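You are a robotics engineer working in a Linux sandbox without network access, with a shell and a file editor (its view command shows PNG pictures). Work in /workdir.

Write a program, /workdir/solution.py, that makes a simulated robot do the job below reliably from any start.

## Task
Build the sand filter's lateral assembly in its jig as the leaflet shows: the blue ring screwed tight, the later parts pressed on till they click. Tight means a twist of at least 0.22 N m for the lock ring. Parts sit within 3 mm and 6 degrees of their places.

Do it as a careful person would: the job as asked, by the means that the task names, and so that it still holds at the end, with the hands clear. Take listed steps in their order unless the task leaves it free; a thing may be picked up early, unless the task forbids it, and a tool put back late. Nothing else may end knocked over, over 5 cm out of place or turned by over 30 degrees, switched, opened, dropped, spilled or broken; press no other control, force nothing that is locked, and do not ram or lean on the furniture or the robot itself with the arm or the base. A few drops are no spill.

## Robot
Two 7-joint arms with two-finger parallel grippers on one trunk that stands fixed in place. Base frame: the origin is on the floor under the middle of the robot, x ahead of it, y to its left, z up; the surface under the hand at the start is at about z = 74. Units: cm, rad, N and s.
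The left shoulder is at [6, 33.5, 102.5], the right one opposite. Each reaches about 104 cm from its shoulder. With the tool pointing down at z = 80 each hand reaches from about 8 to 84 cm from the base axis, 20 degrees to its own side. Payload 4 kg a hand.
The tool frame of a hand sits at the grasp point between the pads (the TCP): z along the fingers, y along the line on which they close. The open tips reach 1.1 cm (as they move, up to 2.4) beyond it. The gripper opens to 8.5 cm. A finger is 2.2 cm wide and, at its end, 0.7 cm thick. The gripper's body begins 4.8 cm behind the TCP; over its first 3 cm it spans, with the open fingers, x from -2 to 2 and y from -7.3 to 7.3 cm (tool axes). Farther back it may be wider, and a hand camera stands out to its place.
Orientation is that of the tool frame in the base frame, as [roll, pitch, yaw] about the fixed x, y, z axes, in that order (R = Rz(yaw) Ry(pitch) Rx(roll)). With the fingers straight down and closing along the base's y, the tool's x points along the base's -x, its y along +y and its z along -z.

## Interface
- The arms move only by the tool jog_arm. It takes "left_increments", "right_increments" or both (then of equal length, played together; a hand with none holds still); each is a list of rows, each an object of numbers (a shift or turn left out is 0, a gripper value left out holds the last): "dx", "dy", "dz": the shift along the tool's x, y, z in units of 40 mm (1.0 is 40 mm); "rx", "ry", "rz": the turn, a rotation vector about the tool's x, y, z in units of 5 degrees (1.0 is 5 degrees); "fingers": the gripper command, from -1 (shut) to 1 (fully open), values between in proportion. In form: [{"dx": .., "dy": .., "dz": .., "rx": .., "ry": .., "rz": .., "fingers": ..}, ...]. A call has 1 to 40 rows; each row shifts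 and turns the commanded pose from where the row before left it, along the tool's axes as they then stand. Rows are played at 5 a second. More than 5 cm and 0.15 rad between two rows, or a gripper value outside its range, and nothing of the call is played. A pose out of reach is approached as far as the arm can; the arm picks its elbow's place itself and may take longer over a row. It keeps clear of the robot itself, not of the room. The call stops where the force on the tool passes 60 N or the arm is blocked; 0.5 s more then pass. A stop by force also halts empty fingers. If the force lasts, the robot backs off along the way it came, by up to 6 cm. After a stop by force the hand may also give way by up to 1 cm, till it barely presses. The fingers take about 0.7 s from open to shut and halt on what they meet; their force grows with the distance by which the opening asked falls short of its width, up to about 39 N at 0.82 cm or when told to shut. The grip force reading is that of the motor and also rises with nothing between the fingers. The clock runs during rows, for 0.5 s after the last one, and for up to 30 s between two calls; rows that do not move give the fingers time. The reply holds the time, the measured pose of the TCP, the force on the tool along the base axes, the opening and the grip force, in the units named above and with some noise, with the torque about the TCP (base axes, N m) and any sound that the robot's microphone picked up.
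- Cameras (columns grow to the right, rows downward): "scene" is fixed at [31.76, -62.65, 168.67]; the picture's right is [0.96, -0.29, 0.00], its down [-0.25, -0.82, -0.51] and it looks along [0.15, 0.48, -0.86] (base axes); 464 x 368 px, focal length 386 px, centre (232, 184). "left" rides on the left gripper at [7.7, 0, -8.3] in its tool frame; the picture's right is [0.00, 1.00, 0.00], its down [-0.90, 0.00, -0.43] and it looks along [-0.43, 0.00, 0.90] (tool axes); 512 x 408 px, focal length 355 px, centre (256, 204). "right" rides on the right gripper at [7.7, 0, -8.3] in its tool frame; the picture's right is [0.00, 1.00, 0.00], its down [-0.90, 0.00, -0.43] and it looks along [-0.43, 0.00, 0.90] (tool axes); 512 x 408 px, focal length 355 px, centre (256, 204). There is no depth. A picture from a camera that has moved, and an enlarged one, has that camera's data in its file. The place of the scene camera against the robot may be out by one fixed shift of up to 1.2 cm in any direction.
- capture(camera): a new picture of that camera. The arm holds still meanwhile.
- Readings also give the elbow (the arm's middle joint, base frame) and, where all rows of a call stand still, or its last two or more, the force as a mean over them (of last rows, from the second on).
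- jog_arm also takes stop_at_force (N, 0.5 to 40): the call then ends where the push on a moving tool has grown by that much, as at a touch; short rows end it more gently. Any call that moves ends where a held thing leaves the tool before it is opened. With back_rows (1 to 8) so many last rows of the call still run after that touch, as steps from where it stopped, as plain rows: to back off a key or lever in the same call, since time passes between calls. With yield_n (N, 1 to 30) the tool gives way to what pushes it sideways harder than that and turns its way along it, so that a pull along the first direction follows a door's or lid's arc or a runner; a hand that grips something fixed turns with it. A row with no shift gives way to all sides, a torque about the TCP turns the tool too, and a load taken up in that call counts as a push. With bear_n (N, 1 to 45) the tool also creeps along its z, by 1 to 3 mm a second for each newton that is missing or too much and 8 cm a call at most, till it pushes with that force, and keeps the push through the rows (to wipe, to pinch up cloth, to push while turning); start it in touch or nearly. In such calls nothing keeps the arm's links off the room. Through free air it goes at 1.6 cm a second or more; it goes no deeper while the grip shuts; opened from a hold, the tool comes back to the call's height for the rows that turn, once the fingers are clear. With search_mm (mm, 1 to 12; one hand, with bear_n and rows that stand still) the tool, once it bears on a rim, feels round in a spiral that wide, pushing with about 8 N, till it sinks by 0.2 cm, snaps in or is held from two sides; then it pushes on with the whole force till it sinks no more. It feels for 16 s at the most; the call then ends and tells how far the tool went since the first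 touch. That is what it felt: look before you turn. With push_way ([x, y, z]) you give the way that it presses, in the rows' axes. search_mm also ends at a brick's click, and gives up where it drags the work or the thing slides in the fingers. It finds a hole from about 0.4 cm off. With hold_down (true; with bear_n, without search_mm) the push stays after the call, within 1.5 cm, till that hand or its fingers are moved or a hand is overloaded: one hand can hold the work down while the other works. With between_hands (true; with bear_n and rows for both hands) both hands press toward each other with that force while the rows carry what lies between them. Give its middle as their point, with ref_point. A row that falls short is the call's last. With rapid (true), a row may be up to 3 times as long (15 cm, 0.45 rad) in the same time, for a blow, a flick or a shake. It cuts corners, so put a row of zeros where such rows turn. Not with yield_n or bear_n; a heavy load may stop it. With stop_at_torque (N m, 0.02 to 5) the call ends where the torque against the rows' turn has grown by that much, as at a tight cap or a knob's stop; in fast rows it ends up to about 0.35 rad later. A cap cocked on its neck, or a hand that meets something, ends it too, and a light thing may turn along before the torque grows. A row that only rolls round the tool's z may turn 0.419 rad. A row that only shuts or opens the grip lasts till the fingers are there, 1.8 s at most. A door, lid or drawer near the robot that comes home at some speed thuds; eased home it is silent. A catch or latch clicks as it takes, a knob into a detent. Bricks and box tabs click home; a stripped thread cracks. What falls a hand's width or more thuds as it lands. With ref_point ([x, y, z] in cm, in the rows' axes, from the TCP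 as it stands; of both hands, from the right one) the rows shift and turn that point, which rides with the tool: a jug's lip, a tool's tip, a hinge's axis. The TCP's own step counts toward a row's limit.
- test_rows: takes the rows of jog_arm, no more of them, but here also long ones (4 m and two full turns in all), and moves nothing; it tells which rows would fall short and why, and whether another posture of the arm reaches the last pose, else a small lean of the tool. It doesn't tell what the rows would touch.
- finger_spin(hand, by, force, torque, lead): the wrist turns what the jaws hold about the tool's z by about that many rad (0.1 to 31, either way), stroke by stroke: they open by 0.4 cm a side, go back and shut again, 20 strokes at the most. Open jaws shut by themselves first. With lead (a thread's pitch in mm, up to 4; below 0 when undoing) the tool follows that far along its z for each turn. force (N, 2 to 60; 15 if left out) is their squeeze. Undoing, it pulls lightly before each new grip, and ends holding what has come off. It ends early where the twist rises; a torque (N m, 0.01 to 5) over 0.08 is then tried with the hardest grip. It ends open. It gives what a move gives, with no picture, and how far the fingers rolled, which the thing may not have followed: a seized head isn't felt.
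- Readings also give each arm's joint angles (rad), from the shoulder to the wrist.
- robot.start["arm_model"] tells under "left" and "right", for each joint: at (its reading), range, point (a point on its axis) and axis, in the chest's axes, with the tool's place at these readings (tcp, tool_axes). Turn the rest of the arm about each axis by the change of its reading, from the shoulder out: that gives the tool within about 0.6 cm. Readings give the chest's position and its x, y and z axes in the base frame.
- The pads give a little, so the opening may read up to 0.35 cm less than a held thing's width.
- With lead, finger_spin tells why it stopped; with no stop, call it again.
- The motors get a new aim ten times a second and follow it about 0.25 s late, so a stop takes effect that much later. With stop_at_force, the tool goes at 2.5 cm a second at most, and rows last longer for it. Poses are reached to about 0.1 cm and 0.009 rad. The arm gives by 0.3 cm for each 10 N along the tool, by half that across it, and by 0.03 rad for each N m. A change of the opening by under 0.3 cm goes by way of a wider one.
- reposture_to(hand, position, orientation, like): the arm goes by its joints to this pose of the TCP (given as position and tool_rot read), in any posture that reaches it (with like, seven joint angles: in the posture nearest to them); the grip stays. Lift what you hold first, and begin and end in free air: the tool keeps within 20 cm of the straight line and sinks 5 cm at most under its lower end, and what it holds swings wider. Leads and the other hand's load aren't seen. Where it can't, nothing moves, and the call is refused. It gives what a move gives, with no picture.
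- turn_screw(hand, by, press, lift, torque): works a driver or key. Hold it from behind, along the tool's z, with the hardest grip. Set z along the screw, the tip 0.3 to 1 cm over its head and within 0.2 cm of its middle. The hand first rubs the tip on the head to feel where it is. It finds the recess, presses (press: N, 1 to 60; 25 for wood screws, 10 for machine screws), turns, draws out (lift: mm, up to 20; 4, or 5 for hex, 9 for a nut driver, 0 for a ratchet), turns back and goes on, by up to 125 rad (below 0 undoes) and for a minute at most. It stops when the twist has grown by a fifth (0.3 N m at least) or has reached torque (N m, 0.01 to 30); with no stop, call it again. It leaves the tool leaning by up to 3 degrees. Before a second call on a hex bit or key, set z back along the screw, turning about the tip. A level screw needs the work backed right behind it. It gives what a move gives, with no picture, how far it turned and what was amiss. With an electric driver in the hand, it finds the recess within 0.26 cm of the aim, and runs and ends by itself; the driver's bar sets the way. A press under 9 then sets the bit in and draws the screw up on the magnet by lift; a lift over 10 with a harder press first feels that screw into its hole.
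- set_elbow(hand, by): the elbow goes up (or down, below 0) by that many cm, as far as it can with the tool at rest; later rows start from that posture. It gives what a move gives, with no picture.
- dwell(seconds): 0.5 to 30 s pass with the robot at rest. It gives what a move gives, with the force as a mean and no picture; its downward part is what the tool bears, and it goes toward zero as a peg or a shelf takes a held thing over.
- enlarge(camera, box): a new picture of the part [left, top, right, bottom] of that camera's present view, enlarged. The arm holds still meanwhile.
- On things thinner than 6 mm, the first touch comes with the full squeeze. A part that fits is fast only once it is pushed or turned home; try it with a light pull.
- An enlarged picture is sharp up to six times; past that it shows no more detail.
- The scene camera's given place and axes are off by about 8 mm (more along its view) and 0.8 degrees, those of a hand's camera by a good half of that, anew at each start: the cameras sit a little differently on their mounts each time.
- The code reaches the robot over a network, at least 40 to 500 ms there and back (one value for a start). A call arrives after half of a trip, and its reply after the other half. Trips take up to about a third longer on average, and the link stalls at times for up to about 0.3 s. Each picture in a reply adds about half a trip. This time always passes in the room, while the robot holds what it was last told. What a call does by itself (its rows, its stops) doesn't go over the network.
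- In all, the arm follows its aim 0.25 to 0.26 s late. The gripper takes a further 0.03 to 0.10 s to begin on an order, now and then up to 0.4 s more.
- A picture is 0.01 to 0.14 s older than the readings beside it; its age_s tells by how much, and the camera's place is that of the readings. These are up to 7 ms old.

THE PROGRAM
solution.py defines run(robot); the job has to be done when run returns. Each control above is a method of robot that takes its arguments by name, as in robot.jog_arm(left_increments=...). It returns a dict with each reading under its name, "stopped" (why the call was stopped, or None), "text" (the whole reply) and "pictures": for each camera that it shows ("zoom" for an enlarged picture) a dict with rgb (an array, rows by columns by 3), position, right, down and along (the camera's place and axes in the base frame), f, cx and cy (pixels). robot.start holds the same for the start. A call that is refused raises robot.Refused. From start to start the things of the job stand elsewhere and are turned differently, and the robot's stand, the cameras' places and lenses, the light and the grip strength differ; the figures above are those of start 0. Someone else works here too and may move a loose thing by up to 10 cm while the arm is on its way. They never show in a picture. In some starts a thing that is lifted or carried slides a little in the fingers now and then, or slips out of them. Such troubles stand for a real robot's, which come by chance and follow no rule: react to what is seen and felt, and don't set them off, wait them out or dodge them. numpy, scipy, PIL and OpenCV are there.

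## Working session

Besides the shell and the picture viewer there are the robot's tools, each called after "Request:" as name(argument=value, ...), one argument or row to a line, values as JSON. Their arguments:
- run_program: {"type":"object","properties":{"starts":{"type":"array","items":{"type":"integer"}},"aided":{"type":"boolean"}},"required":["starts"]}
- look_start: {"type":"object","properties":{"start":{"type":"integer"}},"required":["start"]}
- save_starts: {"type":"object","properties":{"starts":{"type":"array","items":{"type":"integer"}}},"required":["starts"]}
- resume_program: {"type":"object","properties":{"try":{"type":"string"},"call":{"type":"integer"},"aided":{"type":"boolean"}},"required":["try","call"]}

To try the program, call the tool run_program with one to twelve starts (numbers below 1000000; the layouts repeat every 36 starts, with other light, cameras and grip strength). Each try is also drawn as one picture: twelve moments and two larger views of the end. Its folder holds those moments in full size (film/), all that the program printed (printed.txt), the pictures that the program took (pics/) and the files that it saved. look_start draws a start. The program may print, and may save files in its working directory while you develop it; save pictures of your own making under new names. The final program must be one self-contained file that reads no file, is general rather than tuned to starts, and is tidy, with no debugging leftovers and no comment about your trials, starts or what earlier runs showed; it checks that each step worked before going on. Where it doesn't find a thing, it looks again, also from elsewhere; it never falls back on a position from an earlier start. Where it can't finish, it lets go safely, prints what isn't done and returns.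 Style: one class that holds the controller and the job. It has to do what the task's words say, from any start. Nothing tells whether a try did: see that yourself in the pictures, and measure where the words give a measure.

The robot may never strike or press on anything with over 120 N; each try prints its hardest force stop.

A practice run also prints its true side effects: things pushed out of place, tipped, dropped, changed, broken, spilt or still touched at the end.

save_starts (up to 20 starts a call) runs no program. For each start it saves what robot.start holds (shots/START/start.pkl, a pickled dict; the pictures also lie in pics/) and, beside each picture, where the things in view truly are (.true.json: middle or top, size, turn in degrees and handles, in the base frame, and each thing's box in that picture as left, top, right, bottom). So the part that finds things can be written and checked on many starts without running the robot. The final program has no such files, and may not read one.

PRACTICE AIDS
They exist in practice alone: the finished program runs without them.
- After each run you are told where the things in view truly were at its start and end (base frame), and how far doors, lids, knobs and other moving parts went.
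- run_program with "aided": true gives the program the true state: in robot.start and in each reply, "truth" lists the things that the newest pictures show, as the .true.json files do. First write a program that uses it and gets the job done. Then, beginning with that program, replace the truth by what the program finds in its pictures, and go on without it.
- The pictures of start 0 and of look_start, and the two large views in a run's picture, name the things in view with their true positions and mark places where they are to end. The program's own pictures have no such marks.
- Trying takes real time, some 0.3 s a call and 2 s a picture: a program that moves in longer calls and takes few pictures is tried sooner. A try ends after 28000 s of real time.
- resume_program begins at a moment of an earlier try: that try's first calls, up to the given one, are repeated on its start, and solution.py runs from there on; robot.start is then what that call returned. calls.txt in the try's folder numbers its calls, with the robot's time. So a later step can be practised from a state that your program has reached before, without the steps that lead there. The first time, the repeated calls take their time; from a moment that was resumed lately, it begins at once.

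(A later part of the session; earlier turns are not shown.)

```bash
cd /workdir && cat src/f_job.py
```

```text
    # ------------------------------------------------------------ planning

    def effort(self, hand, poses, ground, width):
        """The cost of having the hand at each of the poses, about a part of that width."""
        tilt = angle_between(poses[..., :3, 2], -UP)
        cost = self.strain(hand, poses) + 1.2 * tilt ** 2 + 12 * poses[..., 2, 1] ** 2
        fair = (cost < 25) & (tilt < 1.65) & (abs(poses[..., 2, 1]) < 0.45)
        cost[~fair] += 200
        if fair.any():
            cost[fair] += crowding(ground, poses[fair], width)
        return cost

    def takings(self, hand, part, ground):
        """The tool's poses for each grip and each spin about the part's axis, and their costs."""
        poses = part.pose @ (np.eye(4) if part.kind is COVER else level_spin(part.pose)) @ SPINS @ part.kind.grips[:, None]
        cost = self.effort(hand, poses, ground, part.kind.width) + part.kind.drawbacks[:, None]
        for pose in part.shunned:
            cost += 6 * np.exp(-np.sum((poses - part.pose @ pose) ** 2, axis=(-2, -1)))
        return poses, cost

    def ground_without(self, *parts):
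        return with_parts(self.heights, [part for part in self.loose + self.seated
                                         if all(part is not other for other in parts)])

    def plan(self, part, targets, without=None, hands=SIDE):
        """The cheapest move that brings a part to one of the targets, which are poses on the hub."""
        kind, ground, moves = part.kind, self.ground_without(part, without), []
        others = [other for other in self.loose if other is not part and other is not without]
        for hand in hands:
            takes, take_cost = self.takings(hand, part, ground)
            for target in targets:
                there = Record(kind=kind, pose=self.hub_seen_by[hand] @ target)
                puts = there.pose @ SPINS @ kind.grips[:, None]
                rolling = abs(self.posture(hand, takes)[3][:, :, None] - self.posture(hand, puts)[3][:, None])
                cost = take_cost[:, :, None] + self.effort(hand, puts, ground, kind.width)[:, None] + 0.15 * rolling
                cost += 0.4 * (hand in self.parked) + 0.01 * gap(part.pose, there.pose)
                cost += 30 * any(separation(there, other) < 0.3 for other in others)
                if kind is COVER:
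                    cost += 500 * (1 - np.eye(len(SPINS)))
                which, take, put = np.unravel_index(cost.argmin(), cost.shape)
                moves.append(Record(part=part, hand=hand, target=target, cost=cost.min(), put=puts[which, put],
                                    grip=inverse(part.pose) @ takes[which, take]))
        return min(moves, key=lambda move: move.cost)

    def easiest(self, parts):
        """The part that is best taken first: one with room about it, above all one that lies on the jig."""
        def cost(part):
            ground = self.ground_without(part)
            return min(self.takings(hand, part, ground)[1].min() + 0.6 * (hand in self.parked)
                       for hand in SIDE) - 3 * (gap(part.pose, self.hub) < 19)

        return min(parts, key=cost) if len(parts) > 1 else parts[0]

    def open_seats(self, kind):
        return [seat for seat in kind.seats if all(part.seat is not seat for part in self.seated)]

    def parking(self, part):
        """A few poses on bare table, apart from everything, in which the part can be set down."""
        kind = part.kind
        free = self.bare & (self.ground_without(part).exact < self.table + 0.3)
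        room = cv2.distanceTransform(free.astype(np.uint8), cv2.DIST_L2, 5) * CELL
        spots = np.moveaxis(np.indices(MAP_SHAPE), 0, -1) * CELL + MAP_CORNER
        from_hub, from_part = (np.linalg.norm(spots - pose[:2, 3], axis=-1) for pose in (self.hub, part.pose))
        merit = np.minimum(room, 9) - 0.06 * from_part - 9 * (from_hub < 25) - 9 * (from_hub > WORK_RADIUS - 12)
        hand = part.hand if part is self.held else 'left' if part.pose[1, 3] > 0 else 'right'
        merit -= 9 * (from_part < 8) + np.maximum(np.linalg.norm(spots - self.shoulder[hand][:2], axis=-1) - 66, 0)
        poses, lying = [], np.column_stack([UP, -LEFT, AHEAD])
        for _ in range(3):
            spot = spots[np.unravel_index(merit.argmax(), MAP_SHAPE)]
            merit[np.linalg.norm(spots - spot, axis=-1) < 4] = -np.inf
            if kind not in (LATERAL, TUBE):
                poses.append(pose_of((*spot, self.table + kind.half_length)))
            if kind in (LATERAL, TUBE) or kind in (SCREEN, CUP, STANDPIPE) and part.pose[2, 2] < -0.7:
                poses += [pose_of((*spot, self.table + kind.radius), turn(UP * k * np.pi / 2) @ lying) for k in range(4)]
        return [inverse(self.hub) @ pose for pose in poses]

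    def next_move(self, kind):
        """The move that seats a part of that kind, or one that makes this much easier."""
        part, seats = self.easiest([part for part in self.loose if part.kind is kind]), self.open_seats(kind)
        moves = [self.plan(part, seats)]
        if moves[0].cost > TOUCHING / 2:
            for target in self.parking(part):
                later = Record(kind=kind, pose=self.hub @ target, shunned=[])
                moves.append(self.plan(part, [target]))
                moves[-1].cost += self.plan(later, seats[:2], without=part).cost + 5
            for other in self.loose:
                if other is not part and min(gap(other.pose, part.pose), gap(other.pose, self.hub)) < 22:
                    moves.append(self.plan(other, self.parking(other)))
                    moves[-1].cost += self.plan(part, seats, without=other).cost + 2
        return min(moves, key=lambda move: move.cost)

    # ------------------------------------------------------------ handling

    def observe(self, hand, part):
        """Fits a part anew from where the hand stands; gives how far it has moved, or None if it is gone."""
        before, view = part.pose, self.look_at(hand, part.kind, part.pose)
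        rise, tilt = 0.5 if part.kind in (LATERAL, STANDPIPE) else 0.2, 0.05 if abs(before[2, 2]) < 0.7 else 0.02
        pose, share = track(part.kind, [before], [view], np.array([0.6, 0.6, rise, tilt, tilt, 0.15]))
        if share < LIKELY or share < CERTAIN and likeness(part.kind, pose, [view]) < FAINT:
            return None
        part.pose = pose
        return motion(part.kind, before, pose)

    def take(self, move):
        """Grips a part once it lies still between the fingers; tells whether it is held."""
        hand, part, kind = move.hand, move.part, move.part.kind
        self.use(hand)
        if not self.travel(hand, backed(part.pose @ move.grip, STANDOFF), kind.width + FINGER_PLAY):
            part.shunned.append(move.grip)
            return False
        for _ in range(4):
            moved = self.observe(hand, part)
            if moved is None:
                self.find_again(part)
            if moved is None or moved > 1.5:
                return False
            self.settle(hand, backed(part.pose @ move.grip, STANDOFF), 0.2)
            if moved < 0.25:
                break
        goal = part.pose @ move.grip
        if self.glide(hand, goal, 0.4, stop_at_force=4):
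            self.settle(hand, goal, 0.12)
        if gap(self.tool(hand), goal) < 0.3:
            moved = self.observe(hand, part)
            if moved is not None and moved < 0.6:
                hold = inverse(self.tool(hand)) @ part.pose
                self.set_fingers(hand, 0)
                if abs(self.width(hand) + 0.1 - kind.width) < 0.4:
                    part.hand, part.hold = hand, pose_of(hold[:3, 3] * (1, 0, 1), hold[:3, :3])
                    self.loose = [other for other in self.loose if other is not part]
                    self.held, self.clicked = part, False
                    return True
                self.set_fingers(hand, kind.width + FINGER_PLAY)
        part.shunned.append(move.grip)
        self.glide(hand, backed(self.tool(hand), STANDOFF), 1.0)
        if not self.inspect(part):
            self.find_again(part)
        return False

    def grasps(self, hand):
        return self.width(hand) > 0.45 * self.held.kind.width

    def still_held(self, hand):
        """Tells whether the part is in the fingers; if not, looks for where it has fallen."""
        if self.grasps(hand):
            return True
        part = self.held
        part.pose, self.held = self.tool(hand) @ part.hold, None
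        self.find_again(part)
        return False

    def measure_hold(self, hand):
        """Fits the held part in the pictures of both hands; gives how far it has slid since the last fit."""
        part, tool = self.held, self.tool(hand)
        kind, before = part.kind, part.hold
        views = showing([self.look_at(OTHER[hand], kind, tool @ before)], tool @ before)
        for view in views:
            view.camera = self.hub_seen_by[hand] @ inverse(self.hub_seen_by[OTHER[hand]]) @ view.camera
            view.tool, view.opening = tool, self.width(hand)
        views.append(self.look_at(hand, kind, tool @ before))
        spread = np.array([0.5, 0.1, 0.5, 0.02, 0.15, 0.05 if kind is COVER else 0.02])
        guesses = [tool @ pose_of(UP * slide, turn(LEFT * swivel)) @ before
                   for slide, swivel in product((0, 1), (0, -0.15, 0.15, -0.4, 0.4))]
        pose, share = track(kind, guesses, views, spread, tool[:3, :3])
        if share > 2 * FAINT:
            part.hold = inverse(tool) @ pose
        return motion(kind, before, part.hold)

    def lined_up(self, move):
        """The tool's pose, near the planned one, that puts the held part on its target."""
        target, hold = self.hub_seen_by[move.hand] @ move.target, self.held.hold
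        if self.held.kind is not COVER:
            axes = (move.put @ hold)[:3, :3]
            target = pose_of(target[:3, 3], turn(swing(axes[:, 2], target[:3, 2])) @ axes)
        return target @ inverse(hold)

    def press(self, hand):
        """Feels the held part into its seat and pushes it home."""
        tool = self.tool(hand)
        self.play(hand, [tool] * 2, bear_n=20 if self.held.kind.clicks else 10, search_mm=4, push_way=(-tool[2, :3]).tolist())

    def lower(self, hand, goal, fitting):
        """Lowers the held part until it bears; tells whether it went all the way or clicked home."""
        kind = self.held.kind
        above = shifted(goal, UP * (0.8 + kind.entry * fitting))
        if self.glide(hand, above, 0.5, stop_at_force=3):
            self.settle(hand, above, 0.08)
            self.glide(hand, shifted(goal, -UP * 0.45), 0.25, stop_at_force=3)
            short = self.tool(hand)[2, 3] - goal[2, 3]
            if fitting and not self.clicked and (kind.clicks or short > (0.15 if kind is RING else 0.4)):
                self.press(hand)
        return self.clicked if kind.clicks else self.tool(hand)[2, 3] < goal[2, 3] + 0.4

    def hover(self, move, rise):
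        """Brings the held part over its target, allowing for how it sits in the fingers; tells whether it is there."""
        hand, arrived = move.hand, False
        for _ in range(4):
            if not self.still_held(hand):
                return False
            goal = shifted(self.lined_up(move), rise)
            arrived = self.glide(hand, goal, 1.0) if rows_between(self.tool(hand), goal) < 1 else self.travel(hand, goal)
            if arrived and self.grasps(hand) and self.measure_hold(hand) < 0.15:
                break
        return self.still_held(hand) and arrived

    def put(self, move):
        """Carries the held part to its target and lets go; tells whether it stays there."""
        hand, kind = move.hand, self.held.kind
        fitting = any(move.target is seat for seat in kind.seats)
        rise = UP * (2.5 + kind.entry * fitting)
        self.glide(hand, shifted(self.tool(hand), UP * 3), 0.5)
        for _ in range(3):
            if not self.hover(move, rise):
                break
            if self.lower(hand, self.lined_up(move), fitting) or not fitting:
                return self.let_go(move.target if fitting else None)
            self.glide(hand, shifted(self.tool(hand), rise), 0.5)
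        return False

    def put_away(self):
        """Sets the held part down on bare table or, failing that, gently on whatever is under it."""
        part, hand = self.held, self.held.hand
        part.pose = self.tool(hand) @ part.hold
        ground, moves = self.ground_without(), []
        for target in self.parking(part):
            puts = self.hub_seen_by[hand] @ target @ SPINS[:1 if part.kind is COVER else None] @ inverse(part.hold)
            cost = self.effort(hand, puts, ground, part.kind.width)
            moves.append(Record(hand=hand, target=target, put=puts[cost.argmin()], cost=cost.min()))
        for move in sorted(moves, key=lambda move: move.cost)[:3]:
            if self.held:
                self.put(move)
        if self.held:
            tool = self.tool(hand)
            self.glide(hand, shifted(tool, UP * (self.table - tool[2, 3])), 0.5, stop_at_force=3)
            self.let_go(None)

    def let_go(self, seat):
        """Opens the fingers and draws back; tells whether the part stays where it was put, be it in a seat."""
        part, hand, self.held = self.held, self.held.hand, None
        part.pose, part.shunned = self.tool(hand) @ part.hold, []
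        self.set_fingers(hand, part.kind.width + FINGER_PLAY)
        self.glide(hand, backed(self.tool(hand), STANDOFF), 0.8)
        self.loose.append(part)
        there = self.observe(hand, part) is not None
        if seat is not None and (self.clicked and part.kind.clicks or there and self.sits(part, seat)
                                 or (there := self.inspect(part)) and self.sits(part, seat)):
            self.count_seated(part, seat)
            return True
        if not there:
            self.find_again(part)
        return there and seat is None

    def count_seated(self, part, seat):
        part.seat, part.pose = seat, self.hub @ seat
        self.loose = [other for other in self.loose if other is not part]
        self.seated.append(part)

    def sits(self, part, seat):
        error = inverse(self.hub @ seat) @ part.pose
        skew = np.linalg.norm(turn_vector(error[:3, :3])) if part.kind is COVER else angle_between(error[:3, 2], UP)
        return np.linalg.norm(error[:3, 3]) < 0.35 and skew < 0.08

    def tighten(self, ring):
        """Screws the ring down until the twist is reached; tells whether it then sits at the thread's end."""
        ground = self.ground_without(ring)
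        upright = RING.grips[RING.drawbacks.argmin()]
        poses = {hand: self.hub_seen_by[hand] @ ring.seat @ SPINS @ upright for hand in SIDE}
        costs = {hand: self.effort(hand, poses[hand], ground, RING.width) + abs(self.posture(hand, poses[hand])[3])
                 + 0.5 * (hand in self.parked) for hand in SIDE}
        hand = min(SIDE, key=lambda hand: costs[hand].min())
        top, end = poses[hand][costs[hand].argmin()], shifted(ring.seat, -UP * THREAD_LENGTH)
        self.use(hand)
        for _ in range(4):
            left = np.clip(ring.pose[2, 3] - (self.hub @ end)[2, 3], 0, THREAD_LENGTH)
            goal = shifted(top, UP * (left - THREAD_LENGTH))
            self.travel(hand, backed(goal, STANDOFF), RING.width + FINGER_PLAY)
            self.glide(hand, goal, 0.4, stop_at_force=4)
            rolled, tight = 0, False
            while not tight and rolled < 20 * np.pi * left / THREAD_PITCH_MM + 4:
                self.reply = self.robot.finger_spin(hand=hand, by=8, force=20, torque=TIGHT_TORQUE, lead=THREAD_PITCH_MM)
                rolled, tight = rolled + 8, 'rose to the torque' in self.reply['text']
            ring.pose = shifted(ring.pose, UP * (self.tool(hand)[2, 3] - goal[2, 3]))
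            self.glide(hand, backed(self.tool(hand), STANDOFF), 0.8, opening=RING.width + FINGER_PLAY)
            if self.inspect(ring) and tight and self.sits(ring, end):
                return True
            self.use(hand)
        return False

    # ------------------------------------------------------------ the job

    def search(self, kind):
        """Looks for a missing part all over the table; if that fails, moves a fallen standpipe that may hide it."""
        self.map_all(self.survey())
        for part in self.loose:
            if self.missing(kind) and part.kind is STANDPIPE and abs(part.pose[2, 2]) < 0.7:
                return self.carry_out(self.plan(part, self.parking(part)))

    def carry_out(self, move):
        if self.take(move) and not self.put(move) and self.held:
            self.put_away()

    def advance(self, kind):
        """Does one thing toward seating the parts of that kind: finds one, clears the way for it or seats it."""
        parts = [part for part in self.loose if part.kind is kind]
        for part, seat in product(parts, self.open_seats(kind)):
            if kind.clicks and gap(part.pose, self.hub @ seat) < 1 and part.pose[2, 2] > 0.98:
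                return self.press_again(self.plan(part, [seat]))
            if self.sits(part, seat):
                return self.count_seated(part, seat)
        return self.carry_out(self.next_move(kind)) if parts else self.search(kind)

    def press_again(self, move):
        """Presses a part that stands in its seat; lifting it might lift the whole assembly."""
        if self.take(move):
            self.press(move.hand)
            self.let_go(move.target)

    def review(self, kind):
        """Looks the seated parts of that kind over; those no longer in their places count as loose again."""
        views = self.look_around(self.hub[:3, 3], JIG_RADIUS)
        for part in [part for part in self.seated if part.kind is kind]:
            part.pose, score = refine(kind, part.pose, views)
            if not (score > LIKELY and self.sits(part, part.seat) or self.inspect(part) and self.sits(part, part.seat)):
                self.seated = [other for other in self.seated if other is not part]
                self.find_again(part)

    def build(self):
        """Does the leaflet's steps in their order, each only when the one before it is done."""
        if not self.get_bearings():
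            return
        for kind in KINDS:
            for _ in range(2 * len(kind.seats) + PATIENCE):
                if self.open_seats(kind):
                    self.advance(kind)
                    if kind is LATERAL and not self.open_seats(kind):
                        self.review(kind)
            if self.open_seats(kind) or kind is RING and not self.tighten(self.seated[-1]):
                return
            self.done.append(kind.name)

    def run(self):
        try:
            self.build()
        except (self.robot.Refused, ValueError, cv2.error) as trouble:
            print('The work had to stop:', trouble)
        with suppress(self.robot.Refused, ValueError, cv2.error):
            if self.held:
                self.put_away()
            for hand in SIDE:
                self.park(hand)
        undone = [kind.name for kind in KINDS if kind.name not in self.done]
        print('Not done: ' + ', '.join(undone) if undone else 'The assembly is complete.')


def run(robot):
    Assembler(robot).run()
```

```bash
cd /workdir && cat src/c_vision.py
```

```text
# ---------------------------------------------------------------- pictures

def camera_pose(picture):
    axes = np.column_stack([picture[name] for name in ('right', 'down', 'along')])
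    return pose_of(picture['position'], Rotation.from_matrix(axes).as_matrix())


def make_view(picture, mount, tint, tool, opening):
    """A hand camera's picture with all that measuring in it takes; mount corrects the camera's pose."""
    rgb = np.asarray(picture['rgb'])
    return Record(rgb=rgb, soft=8 * np.log(cv2.GaussianBlur(rgb.astype(np.float32), (0, 0), 0.8) + 40),
                  masks=colour_masks(rgb, tint), camera=camera_pose(picture) @ mount, focal=picture['f'],
                  centre=np.array([picture['cx'], picture['cy']]) - 0.5, tool=tool, opening=opening, tint=tint)


def project(view, points):
    seen = (points - view.camera[:3, 3]) @ view.camera[:3, :3]
    return view.centre + view.focal * seen[..., :2] / np.maximum(seen[..., 2:], 0.5)


def at_height(view, pixels, height):
    """Where the rays through these pixels meet a level plane."""
    flat = (np.asarray(pixels, float) - view.centre) / view.focal
    rays = np.concatenate([flat, np.ones_like(flat[..., :1])], axis=-1) @ view.camera[:3, :3].T
    return view.camera[:3, 3] + rays * (height - view.camera[2, 3]) / rays[..., 2:]


def sample(image, pixels, outside=0.0):
    return map_coordinates(image, [pixels[..., 1], pixels[..., 0]], float, order=1, cval=outside)


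def disc(radius):
    return cv2.getStructuringElement(cv2.MORPH_ELLIPSE, (2 * radius + 1,) * 2)


def pixels_per_cm(view, point):
    return view.focal / max((point - view.camera[:3, 3]) @ view.camera[:3, 2], 3.0)


def tints(rgb):
    """Red and blue against green as logarithms, and the brightness, for each pixel."""
    soft = cv2.GaussianBlur(rgb.astype(np.float32), (0, 0), 0.7) + 4
    return np.log(soft[..., 0] / soft[..., 1]), np.log(soft[..., 2] / soft[..., 1]), soft.mean(axis=2)


def table_tint(pictures):
    """The commonest beige in these pictures of one camera: the white balance for it."""
    red, blue, light = (np.concatenate([x.ravel() for x in band]) for band in zip(*map(tints, pictures)))
    beige = (abs(red - 0.07) < 0.13) & (abs(blue + 0.15) < 0.11) & (light > 60) & (light < 225)
    tint = np.array([0.07, -0.15])
    for radius in (1.0, 0.08, 0.04, 0.03):
        near = beige & (np.hypot(red - tint[0], blue - tint[1]) < radius)
        if near.any():
            tint = np.array([np.median(red[near]), np.median(blue[near])])
    return tint


def colour_masks(rgb, tint):
    """Sorts the pixels by colour, judged against the table's tint and brightness."""
    red, blue, light = tints(rgb)
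    red, blue = red - tint[0], blue - tint[1]
    table = (abs(red + 0.4 * blue) < 0.055) & (abs(blue) < 0.07)
    green = (red < -0.3) & (blue > 0.03) & (blue < 0.33)
    known = np.concatenate([light[table], light[green] / 0.7])
    light = light / np.median(known if known.size > 2000 else light)
    lit = light > 0.14
    masks = {'green': green & lit,
             'wood': (red > 0.04) & (red < 0.3) & (blue < -0.05) & (blue > -0.36) & lit,
             'white': (abs(red + 0.07) < 0.085) & (blue > 0.07) & (blue < 0.24) & (light > 0.85),
             'grey': (red < -0.07) & (red > -0.27) & (blue > 0.17) & (blue < 0.38) & (light > 0.55) & (light < 1.3),
             'blue': (red < -0.25) & (blue > 0.42) & lit,
             'red': (red > 0.38) & (abs(blue - 0.06) < 0.2) & lit,
             'orange': (red > np.where(rgb[..., 0] > 244, 0.16, 0.3)) & (blue < -0.08) & lit,
             'yellow': (abs(red) < 0.22) & (blue < -0.3) & lit,
             'black': (light < 0.43) | (light < 0.68) & (blue > 0.08) & (red > -0.3),
             'table': table & (light > 0.6) & (light < 1.3)}
    mint = (red < -0.15) & (red > -0.32) & (blue > 0.02) & (blue < 0.16)
    masks['ground'] = table & (light < 1.35) | green | mint | masks['black'] | masks['wood']
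    return {name: mask.astype(np.uint8) for name, mask in masks.items()}


def visible(view, points):
    """Which points lie inside the picture and not behind the camera's own fingers."""
    pixels = project(view, points)
    inside = np.all((pixels > 3) & (pixels < np.array(view.rgb.shape[1::-1]) - 4), axis=-1)
    to_tool = inverse(view.tool)
    eye = carry(to_tool, view.camera[:3, 3])
    rays = carry(to_tool, points) - eye
    cuts = (hand_boxes(view.opening)[:8, :, None] - eye) / np.where(rays == 0, 1e-9, rays)
    enter, leave = cuts.min(axis=1).max(axis=-1), cuts.max(axis=1).min(axis=-1)
    return inside & ~np.any((enter < leave) & (enter > 0) & (enter < 0.97), axis=0)


def hulls(kind, pose, view):
    """For each piece of a part, the corners of its outline in the picture and on the part."""
    found = []
    for body in kind.pieces:
        pixels = project(view, carry(pose, body.points))
        order = cv2.convexHull(pixels.astype(np.float32), returnPoints=False).ravel()
        found.append((pixels[order], body.points[order], body.colour))
    return found


def silhouette(view, polygons):
    mask = np.zeros(view.rgb.shape[:2], np.uint8)
    for polygon in polygons:
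        cv2.fillPoly(mask, [np.round(polygon * 16).astype(np.int32)], 1, shift=4)
    return mask


def edges(kind, pose, view, spacing=4.0):
    """Points along the edges that a part shows: (on the part, normal in the picture, colour inside)."""
    loops = hulls(kind, pose, view)
    covered = silhouette(view, [pixels for pixels, _, _ in loops])
    for rim in kind.rims:
        points = carry(pose, rim)
        if unit(view.camera[:3, 3] - points[0]) @ unit(np.cross(points[1] - points[0], points[2] - points[1])) > 0.2:
            loops.append((project(view, points), rim, None))
    found = []
    for pixels, corners, colour in loops:
        steps = np.roll(pixels, -1, axis=0) - pixels
        lengths = np.linalg.norm(steps, axis=1) + 1e-9
        points, sides = resample(corners, lengths, np.clip(lengths.sum() / 24, 1.0, spacing))
        normals = (steps[:, ::-1] * [1, -1] / lengths[:, None])[sides]
        keep = visible(view, carry(pose, points))
        if colour:
            keep &= sample(covered, project(view, carry(pose, points)) + 2.0 * normals) == 0
        if keep.any():
            found.append((points[keep], normals[keep], colour))
    return found


def edge_offsets(view, pixels, normals, colour, reach):
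    """How far along its normal the likeliest edge lies from each pixel, and whether there is one."""
    step = max(0.5, reach / 16)
    offsets = np.arange(-round(reach / step) - 4, round(reach / step) + 5) * step
    spots = (pixels[:, None] + offsets[None, :, None] * normals[:, None]).astype(np.float32)
    profile = cv2.remap(view.soft, spots[..., 0], spots[..., 1], cv2.INTER_LINEAR, borderMode=cv2.BORDER_REPLICATE)
    slope = np.linalg.norm(profile[:, 5:-3] - profile[:, 3:-5], axis=2)
    merit = np.sqrt(slope) * np.exp(-0.6 * (offsets[4:-4] / reach) ** 2)
    if colour:
        mask = sample(view.masks[colour], spots)
        merit *= 0.3 + np.maximum(mask[:, :-8] + mask[:, 1:-7] - mask[:, 8:] - mask[:, 7:-1], 0) / 2
    peak = (slope[:, 1:-1] >= slope[:, :-2]) & (slope[:, 1:-1] > np.maximum(slope[:, 2:], 0.22))
    rows, best = np.arange(len(pixels)), np.argmax(merit[:, 1:-1] * peak, axis=1) + 1
    before, top, after = (slope[rows, best + k] for k in (-1, 0, 1))
    fine = np.clip(0.5 * (before - after) / np.minimum(before - 2 * top + after, -1e-6), -0.5, 0.5)
    return offsets[best + 4] + fine * step, peak[rows, best - 1]


def edge_equations(kind, pose, view, reach):
    """A row for each edge point found, and the count of those sought.

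    A row holds the point's offset in cm, then its derivatives by the part's motion, by the
    camera's motion and by the blur that makes an outline seem to swell or shrink.
    """
    scale = pixels_per_cm(view, pose[:3, 3])
    axes, equations, sought = view.camera[:3, :3], [np.zeros((0, 14))], 0
    for points, normals, colour in edges(kind, pose, view):
        points = carry(pose, points)
        offsets, found = edge_offsets(view, project(view, points), normals, colour, max(reach * scale, 2.0))
        seen = (points - view.camera[:3, 3]) @ axes
        slant = -np.sum(normals * seen[:, :2], axis=1) / seen[:, 2]
        slope = np.column_stack([normals, slant]) * view.focal / seen[:, 2:]
        in_base = slope @ axes.T
        rows = np.column_stack([offsets, in_base, np.cross(points - pose[:3, 3], in_base),
                                -slope, np.cross(slope, seen), np.full(len(points), bool(colour))])
        equations.append(rows[found] / scale)
        sought += len(points)
    return np.vstack(equations), sought


def fit(kind, pose, views, spread, reaches, frame=np.eye(3), lens=0.0):
    """Moves a part's pose until its edges lie on those in the views.

    spread is the doubt about the given pose: three shifts and three turns in the axes of frame.
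    With lens > 0 the camera's mounting is fitted too, and the views are corrected in place.
    """
    doubt = np.concatenate([spread, np.repeat([0.5, 0.01], 3) * lens, [0.5]]) + 1e-6
    basis = np.eye(13)
    basis[:3, :3] = basis[3:6, 3:6] = frame
    total = np.zeros(13)
    for reach in reaches:
        blocks = [edge_equations(kind, pose, view, reach)[0] for view in views]
        counts = [len(rows) for rows in blocks]
        noise = np.repeat([max(reach / 4, 0.5 / pixels_per_cm(view, pose[:3, 3])) for view in views], counts)
        weight = np.repeat([min(1, 25 / (count + 1)) for count in counts], counts) / noise ** 2
        offsets, slopes = np.vstack(blocks)[:, 0], np.vstack(blocks)[:, 1:] @ basis
        change = np.zeros(13)
        for slack in (4, 2, 1.5, 1.5, 1.5):
            trust = weight / (1 + ((offsets - slopes @ change) / (slack * noise)) ** 2) ** 2
            change = np.linalg.solve(slopes.T * trust @ slopes + np.diag(doubt ** -2.0),
                                     slopes.T @ (trust * offsets) - total / doubt ** 2)
        total[:12] += change[:12]
        pose = pose_of(pose[:3, 3] + frame @ change[:3], turn(frame @ change[3:6]) @ pose[:3, :3])
        for view in views if lens else ():
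            view.camera = view.camera @ pose_of(change[6:9], turn(change[9:12]))
    return pose


def support(kind, pose, views):
    """The share of a part's edges that the views show where the pose puts them."""
    hits = sought = 0
    for view in views:
        rows, count = edge_equations(kind, pose, view, 0.1)
        hits += np.sum(abs(rows[:, 0]) < max(0.05, 0.8 / pixels_per_cm(view, pose[:3, 3])))
        sought += count
    return hits / max(sought, 30)


def track(kind, guesses, views, spread, frame=np.eye(3)):
    """The best of a narrow and a wide fit from each guess in turn, until one is convincing, and its support."""
    best, most = guesses[0], 0
    for guess in guesses:
        for reaches in ((0.2, 0.15, 0.1, 0.08), (0.8, 0.5, 0.3, 0.2, 0.12, 0.08)):
            pose = fit(kind, guess, views, spread, reaches, frame)
            share = support(kind, pose, views)
            if share > most + (0.02 if guess is guesses[0] else 0.08):
                best, most = pose, share
        if most > 0.75:
            break
    return best, most
```

```bash
cd /workdir && cat src/d_search.py src/d_terrain.py
```

```text
# ---------------------------------------------------------------- finding things

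FAINT, LIKELY, CERTAIN = 0.2, 0.55, 0.85        # grades of likeness
WORK_RADIUS, FARTHEST = 68, 98                  # parts are sought so far from the hub and so far ahead


def find_jig(views, table):
    """The middle of the green disc, or None."""
    x, y = np.meshgrid(np.arange(10, 110, 0.5), np.arange(-70, 70, 0.5), indexing='ij')
    spots = np.column_stack([x.ravel(), y.ravel(), np.full(x.size, table + JIG_HEIGHT)])
    green, seen = np.zeros(x.size), np.zeros(x.size)
    for view in views:
        shown = visible(view, spots)
        green += shown * sample(view.masks['green'], project(view, spots))
        seen += shown
    radius = np.hypot(*np.mgrid[-40:41, -40:41]) / 2
    pattern = ((radius > 7) & (radius < JIG_RADIUS)) * 1.0 - ((radius > JIG_RADIUS) & (radius < JIG_RADIUS + 3))
    match = cv2.filter2D((green / np.maximum(seen, 1)).reshape(x.shape), -1, pattern / np.sum(pattern > 0))
    return spots[match.argmax()] if match.max() > 0.5 else None


def match_hub(view, pose):
    """How well the hub's lit top faces match the picture, and the pixel of its middle where they do."""
    size = 12 / pixels_per_cm(view, pose[:3, 3])
    picture = cv2.resize(view.rgb[..., 0], None, fx=size, fy=size, interpolation=cv2.INTER_AREA)
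    middle = project(view, pose[:3, 3])
    faces = np.zeros((161, 161), np.uint8)
    cv2.fillPoly(faces, [np.round(16 * ((project(view, carry(pose, rim)) - middle) * size + 80)).astype(np.int32)
                         for rim in HUB.rims], 255, cv2.LINE_AA, 4)
    picture, faces = (cv2.GaussianBlur(image.astype(np.float32), (0, 0), 1) for image in (picture, faces))
    _, score, _, corner = cv2.minMaxLoc(cv2.matchTemplate(picture, faces, cv2.TM_CCOEFF_NORMED))
    return score, (np.array(corner) + 80.5) / size - 0.5


def calibrate(views, guess):
    """Fits the hub and the camera's mounting to views of the hub from several sides.

    Returns the hub's pose, the correction of the camera's pose and the share of edges found.
    """
    turned = [guess @ spun(angle) for angle in np.radians(np.arange(0, 45, 5))]
    hub = max(turned, key=lambda pose: sum(match_hub(view, pose)[0] for view in views))
    pixels = [match_hub(view, hub)[1] for view in views]
    cameras = [view.camera for view in views]

    def misfit(change):
        for view, camera in zip(views, cameras):
            view.camera = camera @ pose_of(change[3:6], turn(change[6:]))
        errors = [(project(view, hub[:3, 3] + change[:3]) - pixel) / pixels_per_cm(view, hub[:3, 3])
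                  for view, pixel in zip(views, pixels)]
        return np.concatenate([np.ravel(errors) / 0.06, change / np.repeat([3, 0.5, 0.01], 3)])

    change = least_squares(misfit, np.zeros(9), loss='soft_l1').x
    misfit(change)
    hub = fit(HUB, shifted(hub, change[:3]), views, np.array([0.5, 0.5, 0.5, 0.002, 0.002, 0.1]),
                     reaches=(0.3, 0.3, 0.2, 0.2, 0.12, 0.08, 0.08), lens=1.0)
    turned = [hub @ spun(k * np.pi / 4) for k in range(8)]
    hub = max(turned, key=lambda pose: support(Record(pieces=[], rims=HUB.rims[2:4]), pose, views))
    return hub, inverse(cameras[0]) @ views[0].camera, support(HUB, hub, views)


def rests(kind, table):
    """Poses in which a part can rest on the table; the two ways round of a lying one count as one."""
    poses = []
    if kind is not LATERAL:
        poses += [pose_of(UP * (table + kind.half_length), turn(UP * spin))
                  for spin in (np.radians([0, 15, 30]) if kind is COVER else [0])]
    if kind.half_length > 0.8 * kind.radius:
        count = int(np.clip(6 * kind.half_length, 6, 36))
        poses += [pose_of(UP * (table + kind.radius), turn(swing(UP, level(np.pi * k / count)))) for k in range(count)]
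    return poses


def variants(kind, pose):
    """The poses in which a part has much the same outline as in this one."""
    if kind is COVER:
        return [pose @ spun(k * np.pi / 4) for k in range(8)]
    poses = [pose, pose @ FLIP] if pose[2, 2] < 0.7 or kind in (CUP, STANDPIPE) else [pose]
    if kind is TUBE:
        poses = [other @ pose_of(UP * slide) for other in poses for slide in (0, -1, 1)]
    return poses


def outline_pattern(kind, pose, view, size):
    """Weights about the part's middle: for its colour just inside its outline, against it just outside."""
    middle = project(view, pose[:3, 3])
    loops = [(pixels - middle) * size for pixels, _, _ in hulls(kind, pose, view)]
    half = np.ceil(abs(np.vstack(loops)).max(axis=0)).astype(int) + 4
    body = np.zeros(2 * half[::-1] + 1, np.uint8)
    for loop in loops:
        cv2.fillPoly(body, [np.round((loop + half) * 16).astype(np.int32)], 1, shift=4)
    inner, outer = body - cv2.erode(body, disc(3)), cv2.dilate(body, disc(3)) - body
    return (inner / inner.sum() - outer / outer.sum()).astype(np.float32)


def outline_map(kind, view, poses):
    """For each pixel, how well the part's outline fits with its middle there, and in which of the poses."""
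    size = 6 * (view.camera[2, 3] - poses[0][2, 3]) / view.focal
    mask = cv2.resize(view.masks[kind.colour].astype(np.float32), None, fx=size, fy=size, interpolation=cv2.INTER_AREA)
    best, which = np.zeros_like(mask), np.zeros(mask.shape, int)
    _, _, blobs, middles = cv2.connectedComponentsWithStats(cv2.dilate((mask > 0.4).astype(np.uint8), disc(2)))
    for (left, top, width, height, area), middle in zip(blobs[1:], middles[1:]):
        if area < 36 * kind.radius * kind.half_length + 30:
            continue
        window = np.s_[max(top - 3, 0):top + height + 3, max(left - 3, 0):left + width + 3]
        for number, pose in enumerate(poses):
            there = pose_of(at_height(view, (middle + 0.5) / size - 0.5, pose[2, 3]), pose[:3, :3])
            if 8 < gap(there, view.camera) < 3 * (view.camera[2, 3] - pose[2, 3]):
                score = cv2.filter2D(mask[window], -1, outline_pattern(kind, there, view, size),
                                     borderType=cv2.BORDER_CONSTANT)
                which[window][score > best[window]] = number
                best[window] = np.maximum(best[window], score)
    full = view.rgb.shape[1::-1]
    return cv2.resize(best, full), cv2.resize(which.astype(np.uint8), full, interpolation=cv2.INTER_NEAREST)


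def sightings(kind, views, table):
    """Rough poses, the likeliest first, where several views agree on the part's outline."""
    poses = rests(kind, table)
    maps = [outline_map(kind, view, poses) for view in views]
    loose = [cv2.dilate(score, disc(2)) for score, _ in maps]
    found = []
    for view, (score, which) in zip(views, maps):
        for row, column in np.argwhere((score > 0.3) & (score == cv2.dilate(score, disc(5)))):
            rest, rises = poses[which[row, column]], np.arange(0, 9, 0.3)
            ray = np.array([at_height(view, (column, row), rest[2, 3] + rise) for rise in rises])
            shown = np.array([visible(other, ray) for other in views])
            votes = np.array([sample(image, project(other, ray)) for other, image in zip(views, loose)])
            merit = (votes * shown).sum(axis=0) / (shown.sum(axis=0) + 0.3) - 0.02 * rises
            found.append((merit.max() + 0.2 * score[row, column], pose_of(ray[merit.argmax()], rest[:3, :3])))
    kept = []
    for merit, pose in sorted(found, key=lambda entry: -entry[0]):
        if merit > 0.3 and all(gap(pose, other) > 1.2 or abs(pose[:3, 2] @ other[:3, 2]) < 0.9 for other in kept):
            kept.append(pose)
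    return kept


def likeness(kind, pose, views):
    """From 0 to 1: how far the views show the part's edges and colours where the pose puts them."""
    tinted = []
    for colour in {body.colour for body in kind.pieces}:
        shares = []
        for view in views:
            for points, normals, _ in (edge for edge in edges(kind, pose, view) if edge[2] == colour):
                pixels = project(view, carry(pose, points))
                step = normals * max(0.25 * pixels_per_cm(view, pose[:3, 3]), 2)
                shares.append(sample(view.masks[colour], pixels - step) - sample(view.masks[colour], pixels + step))
        share = np.mean(np.concatenate(shares)) if shares else 0.0
        tinted.append(min(share / 0.6, 1) if colour == kind.colour else 0.75 + 0.25 * np.clip(share / 0.3, 0, 1))
    return support(kind, pose, views) * np.prod(tinted)


def refine(kind, pose, views, tilt=None):
    """The pose near a rough one, either way round, that suits the views best, and its likeness."""
    tilt = tilt or (0.15 if pose[2, 2] < 0.7 else 0.02)
    spread = np.array([1, 1, 0.7, tilt, tilt, 0.2])
    pose = fit(kind, pose, views, spread, (0.9, 0.6, 0.4, 0.25))
    tried = [fit(kind, other, views, spread / 2, (0.3, 0.15, 0.1)) for other in variants(kind, pose)]
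    return max(((other, likeness(kind, other, views)) for other in tried), key=lambda entry: entry[1])


def refine_any_way(kind, pose, views):
    """Like refine, but a stubby part that doesn't match is tried in every attitude."""
    found = [refine(kind, pose, views)]
    if found[0][1] < 0.75 and kind.half_length < 2 * kind.radius:
        for number in range(24):
            height = 1 - number / 12
            axis = np.sqrt(1 - height ** 2) * level(2.4 * number) + height * UP
            found.append(refine(kind, pose_of(pose[:3, 3], turn(swing(UP, axis))), views, 0.3))
    return max(found, key=lambda entry: entry[1])


def spine(part):
    length = max(part.kind.half_length - part.kind.radius, 0)
    return carry(part.pose, np.outer(np.linspace(-length, length, 15), UP))


def motion(kind, before, after):
    """How far the farthest-moved point of a part goes from one pose to another."""
    return np.linalg.norm(carry(after, kind.points) - carry(before, kind.points), axis=1).max()


def separation(part, other):
    """Roughly the free space between two parts; below zero they overlap."""
    return np.linalg.norm(spine(part)[:, None] - spine(other), axis=2).min() - part.kind.radius - other.kind.radius


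def showing(views, pose):
    return [view for view in views if visible(view, pose[None, :3, 3])[0]]


def distinct(part, others):
    return all(separation(part, other) > -1.2 for other in others if other.kind.colour == part.kind.colour)


def detect(kind, views, hub, known):
    """What might be parts of that kind about the hub, besides the known parts; the likeliest first."""
    found = []
    rough = [pose for pose in sightings(kind, views, hub[2, 3] - HUB_HEIGHT)
             if gap(pose, hub) < WORK_RADIUS and pose[0, 3] < FARTHEST]
    for pose in rough[:6 + 3 * len(kind.seats)]:
        part, seen = Record(kind=kind, pose=pose, shunned=[]), showing(views, pose)
        if seen and distinct(part, known + [other for other in found if other.score > CERTAIN]):
            part.pose, score = refine(kind, pose, seen)
            part.score = score if len(seen) > 1 else min(score, CERTAIN)
            found.append(part)
    return sorted((part for part in found if part.score > FAINT), key=lambda part: -part.score)


# ---------------------------------------------------------------- obstacles

CELL, MAP_CORNER, MAP_SHAPE = 0.25, np.array([5.0, -85.0]), (440, 680)
BOARD_HEIGHT, TALLEST = 1.0, 28
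TOUCHING = 10           # the cost of a pose in which the hand touches something


def map_index(points):
    index = np.clip(np.round((points[..., :2] - MAP_CORNER) / CELL).astype(int), 0, np.array(MAP_SHAPE) - 1)
    return index[..., 0], index[..., 1]


def footprint(points):
    corners = cv2.convexHull(((points[:, :2] - MAP_CORNER)[:, ::-1] / CELL).astype(np.float32))
    return cv2.fillConvexPoly(np.zeros(MAP_SHAPE, np.uint8), np.round(corners * 16).astype(np.int32), 1, shift=4)


def stamp(heights, points):
    """Raises the map to the highest of the points, all over their hull."""
    np.maximum(heights, np.float32(points[:, 2].max()), out=heights, where=footprint(points) > 0)


def jig_bodies(hub):
    """The corners of the jig's disc and cradles and of the hub's posts, spigot and tube."""
    cradle = np.array(list(product((12.8, 13.8), (-2.0, 2.0), (-1.6,))))
    bodies = [circle(JIG_HEIGHT - HUB_HEIGHT, JIG_RADIUS), np.vstack(HUB.rims[4:]), HUB.rims[2], HUB.rims[0]]
    return [carry(hub, body) for body in bodies + [cradle @ slot.T for slot in SLOTS]]


def strange_things(view, hub, parts):
    """The pixels that show neither table, boards and floor nor the jig, a known part or the fingers."""
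    bodies = [np.vstack(jig_bodies(hub))] + [carry(part.pose, part.kind.points) for part in parts]
    bodies += [carry(view.tool, np.array(list(product(*box.T)))) for box in hand_boxes(view.opening)[:6]]
    ahead = [body for body in bodies if np.all((body - view.camera[:3, 3]) @ view.camera[:3, 2] > 1)]
    known = silhouette(view, [cv2.convexHull(project(view, body).astype(np.float32)) for body in ahead])
    strange = cv2.morphologyEx(1 - (view.masks['ground'] | cv2.dilate(known, disc(2))), cv2.MORPH_OPEN, disc(2))
    strange = cv2.morphologyEx(strange, cv2.MORPH_CLOSE, disc(6))
    return cv2.drawContours(strange, cv2.findContours(strange, cv2.RETR_EXTERNAL, cv2.CHAIN_APPROX_SIMPLE)[0], -1, 1, -1)


def share_shown(views, masks, points):
    """In what share of the views that show a point it lies on their mask; nan where none shows it."""
    shown = np.array([visible(view, points) for view in views])
    hits = np.array([sample(mask, project(view, points)) for view, mask in zip(views, masks)])
    return np.sum(hits * shown, axis=0) / np.where(shown.any(axis=0), shown.sum(axis=0), np.nan)


def map_table(views, hub, parts):
    """Maps of the heights of all but the parts, and of where the table is bare.

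    A strange thing counts as solid from the table up to where some view looks past it.
    """
    table = hub[2, 3] - HUB_HEIGHT
    index = np.indices(MAP_SHAPE)[:, ::2, ::2]
    spots = np.column_stack([index.reshape(2, -1).T * CELL + MAP_CORNER, np.full(index[0].size, table)])
    strange = [strange_things(view, hub, parts) for view in views]
    wood, bare = (share_shown(views, [view.masks[name] for view in views], spots) > 0.45 for name in ('wood', 'table'))
    rises, solid = np.zeros(len(spots)), share_shown(views, strange, spots) > 0.9
    for rise in range(1, TALLEST):
        rises[solid] = rise
        solid[solid] = ~(share_shown(views, strange, spots[solid] + UP * rise) < 0.9)
    wood, bare, rises = (cv2.resize(image.reshape(index[0].shape).astype(np.float32), MAP_SHAPE[::-1],
                                    interpolation=cv2.INTER_NEAREST) for image in (wood, bare, rises))
    wood = cv2.morphologyEx(wood, cv2.MORPH_OPEN, disc(2))
    heights = np.maximum(cv2.morphologyEx(rises, cv2.MORPH_OPEN, disc(1)), wood * BOARD_HEIGHT) + np.float32(table)
    for body in jig_bodies(hub):
        stamp(heights, body)
    return heights, cv2.morphologyEx(bare, cv2.MORPH_CLOSE, disc(2)) > 0


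def with_parts(heights, parts):
    """The map with these parts on it, also widened by several margins."""
    heights = heights.copy()
    for part in parts:
        for body in part.kind.pieces:
            stamp(heights, carry(part.pose, body.points))
    return Record(exact=heights, close=cv2.dilate(heights, disc(2)), wide=cv2.dilate(heights, disc(9)))


def sinking(heights, poses, points):
    """For each pose, how deep each of the points that ride on it lies in the map."""
    moved = points @ poses[:, :3, :3].transpose(0, 2, 1) + poses[:, None, :3, 3]
    return heights[map_index(moved)] - moved[..., 2]


def crowding(ground, poses, width):
    """For each pose of a hand about a part of that width: 0 with room to spare, over TOUCHING if it has none."""
    boxes = hand_boxes(width + FINGER_PLAY)
    fingers = np.vstack([box_points(boxes[:4], 0.75), box_points(hand_boxes(width)[:2], 1.2)])
    body = box_points(boxes[4:], 1.6)
    touch = np.hstack([sinking(ground.exact, poses, fingers) + 0.15, sinking(ground.close, poses, body) + 0.3])
    touch = np.clip(touch, 0, 1).sum(axis=1)
    near_fingers = np.clip(sinking(ground.close, poses, fingers).max(axis=1) + 0.3, 0, 1)
    near_body = np.clip(sinking(ground.wide, poses, body).max(axis=1) + 1, 0, 2)
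    return TOUCHING * (touch > 0) + 3 * np.sqrt(touch) + 1.5 * near_fingers + 2 * near_body
```

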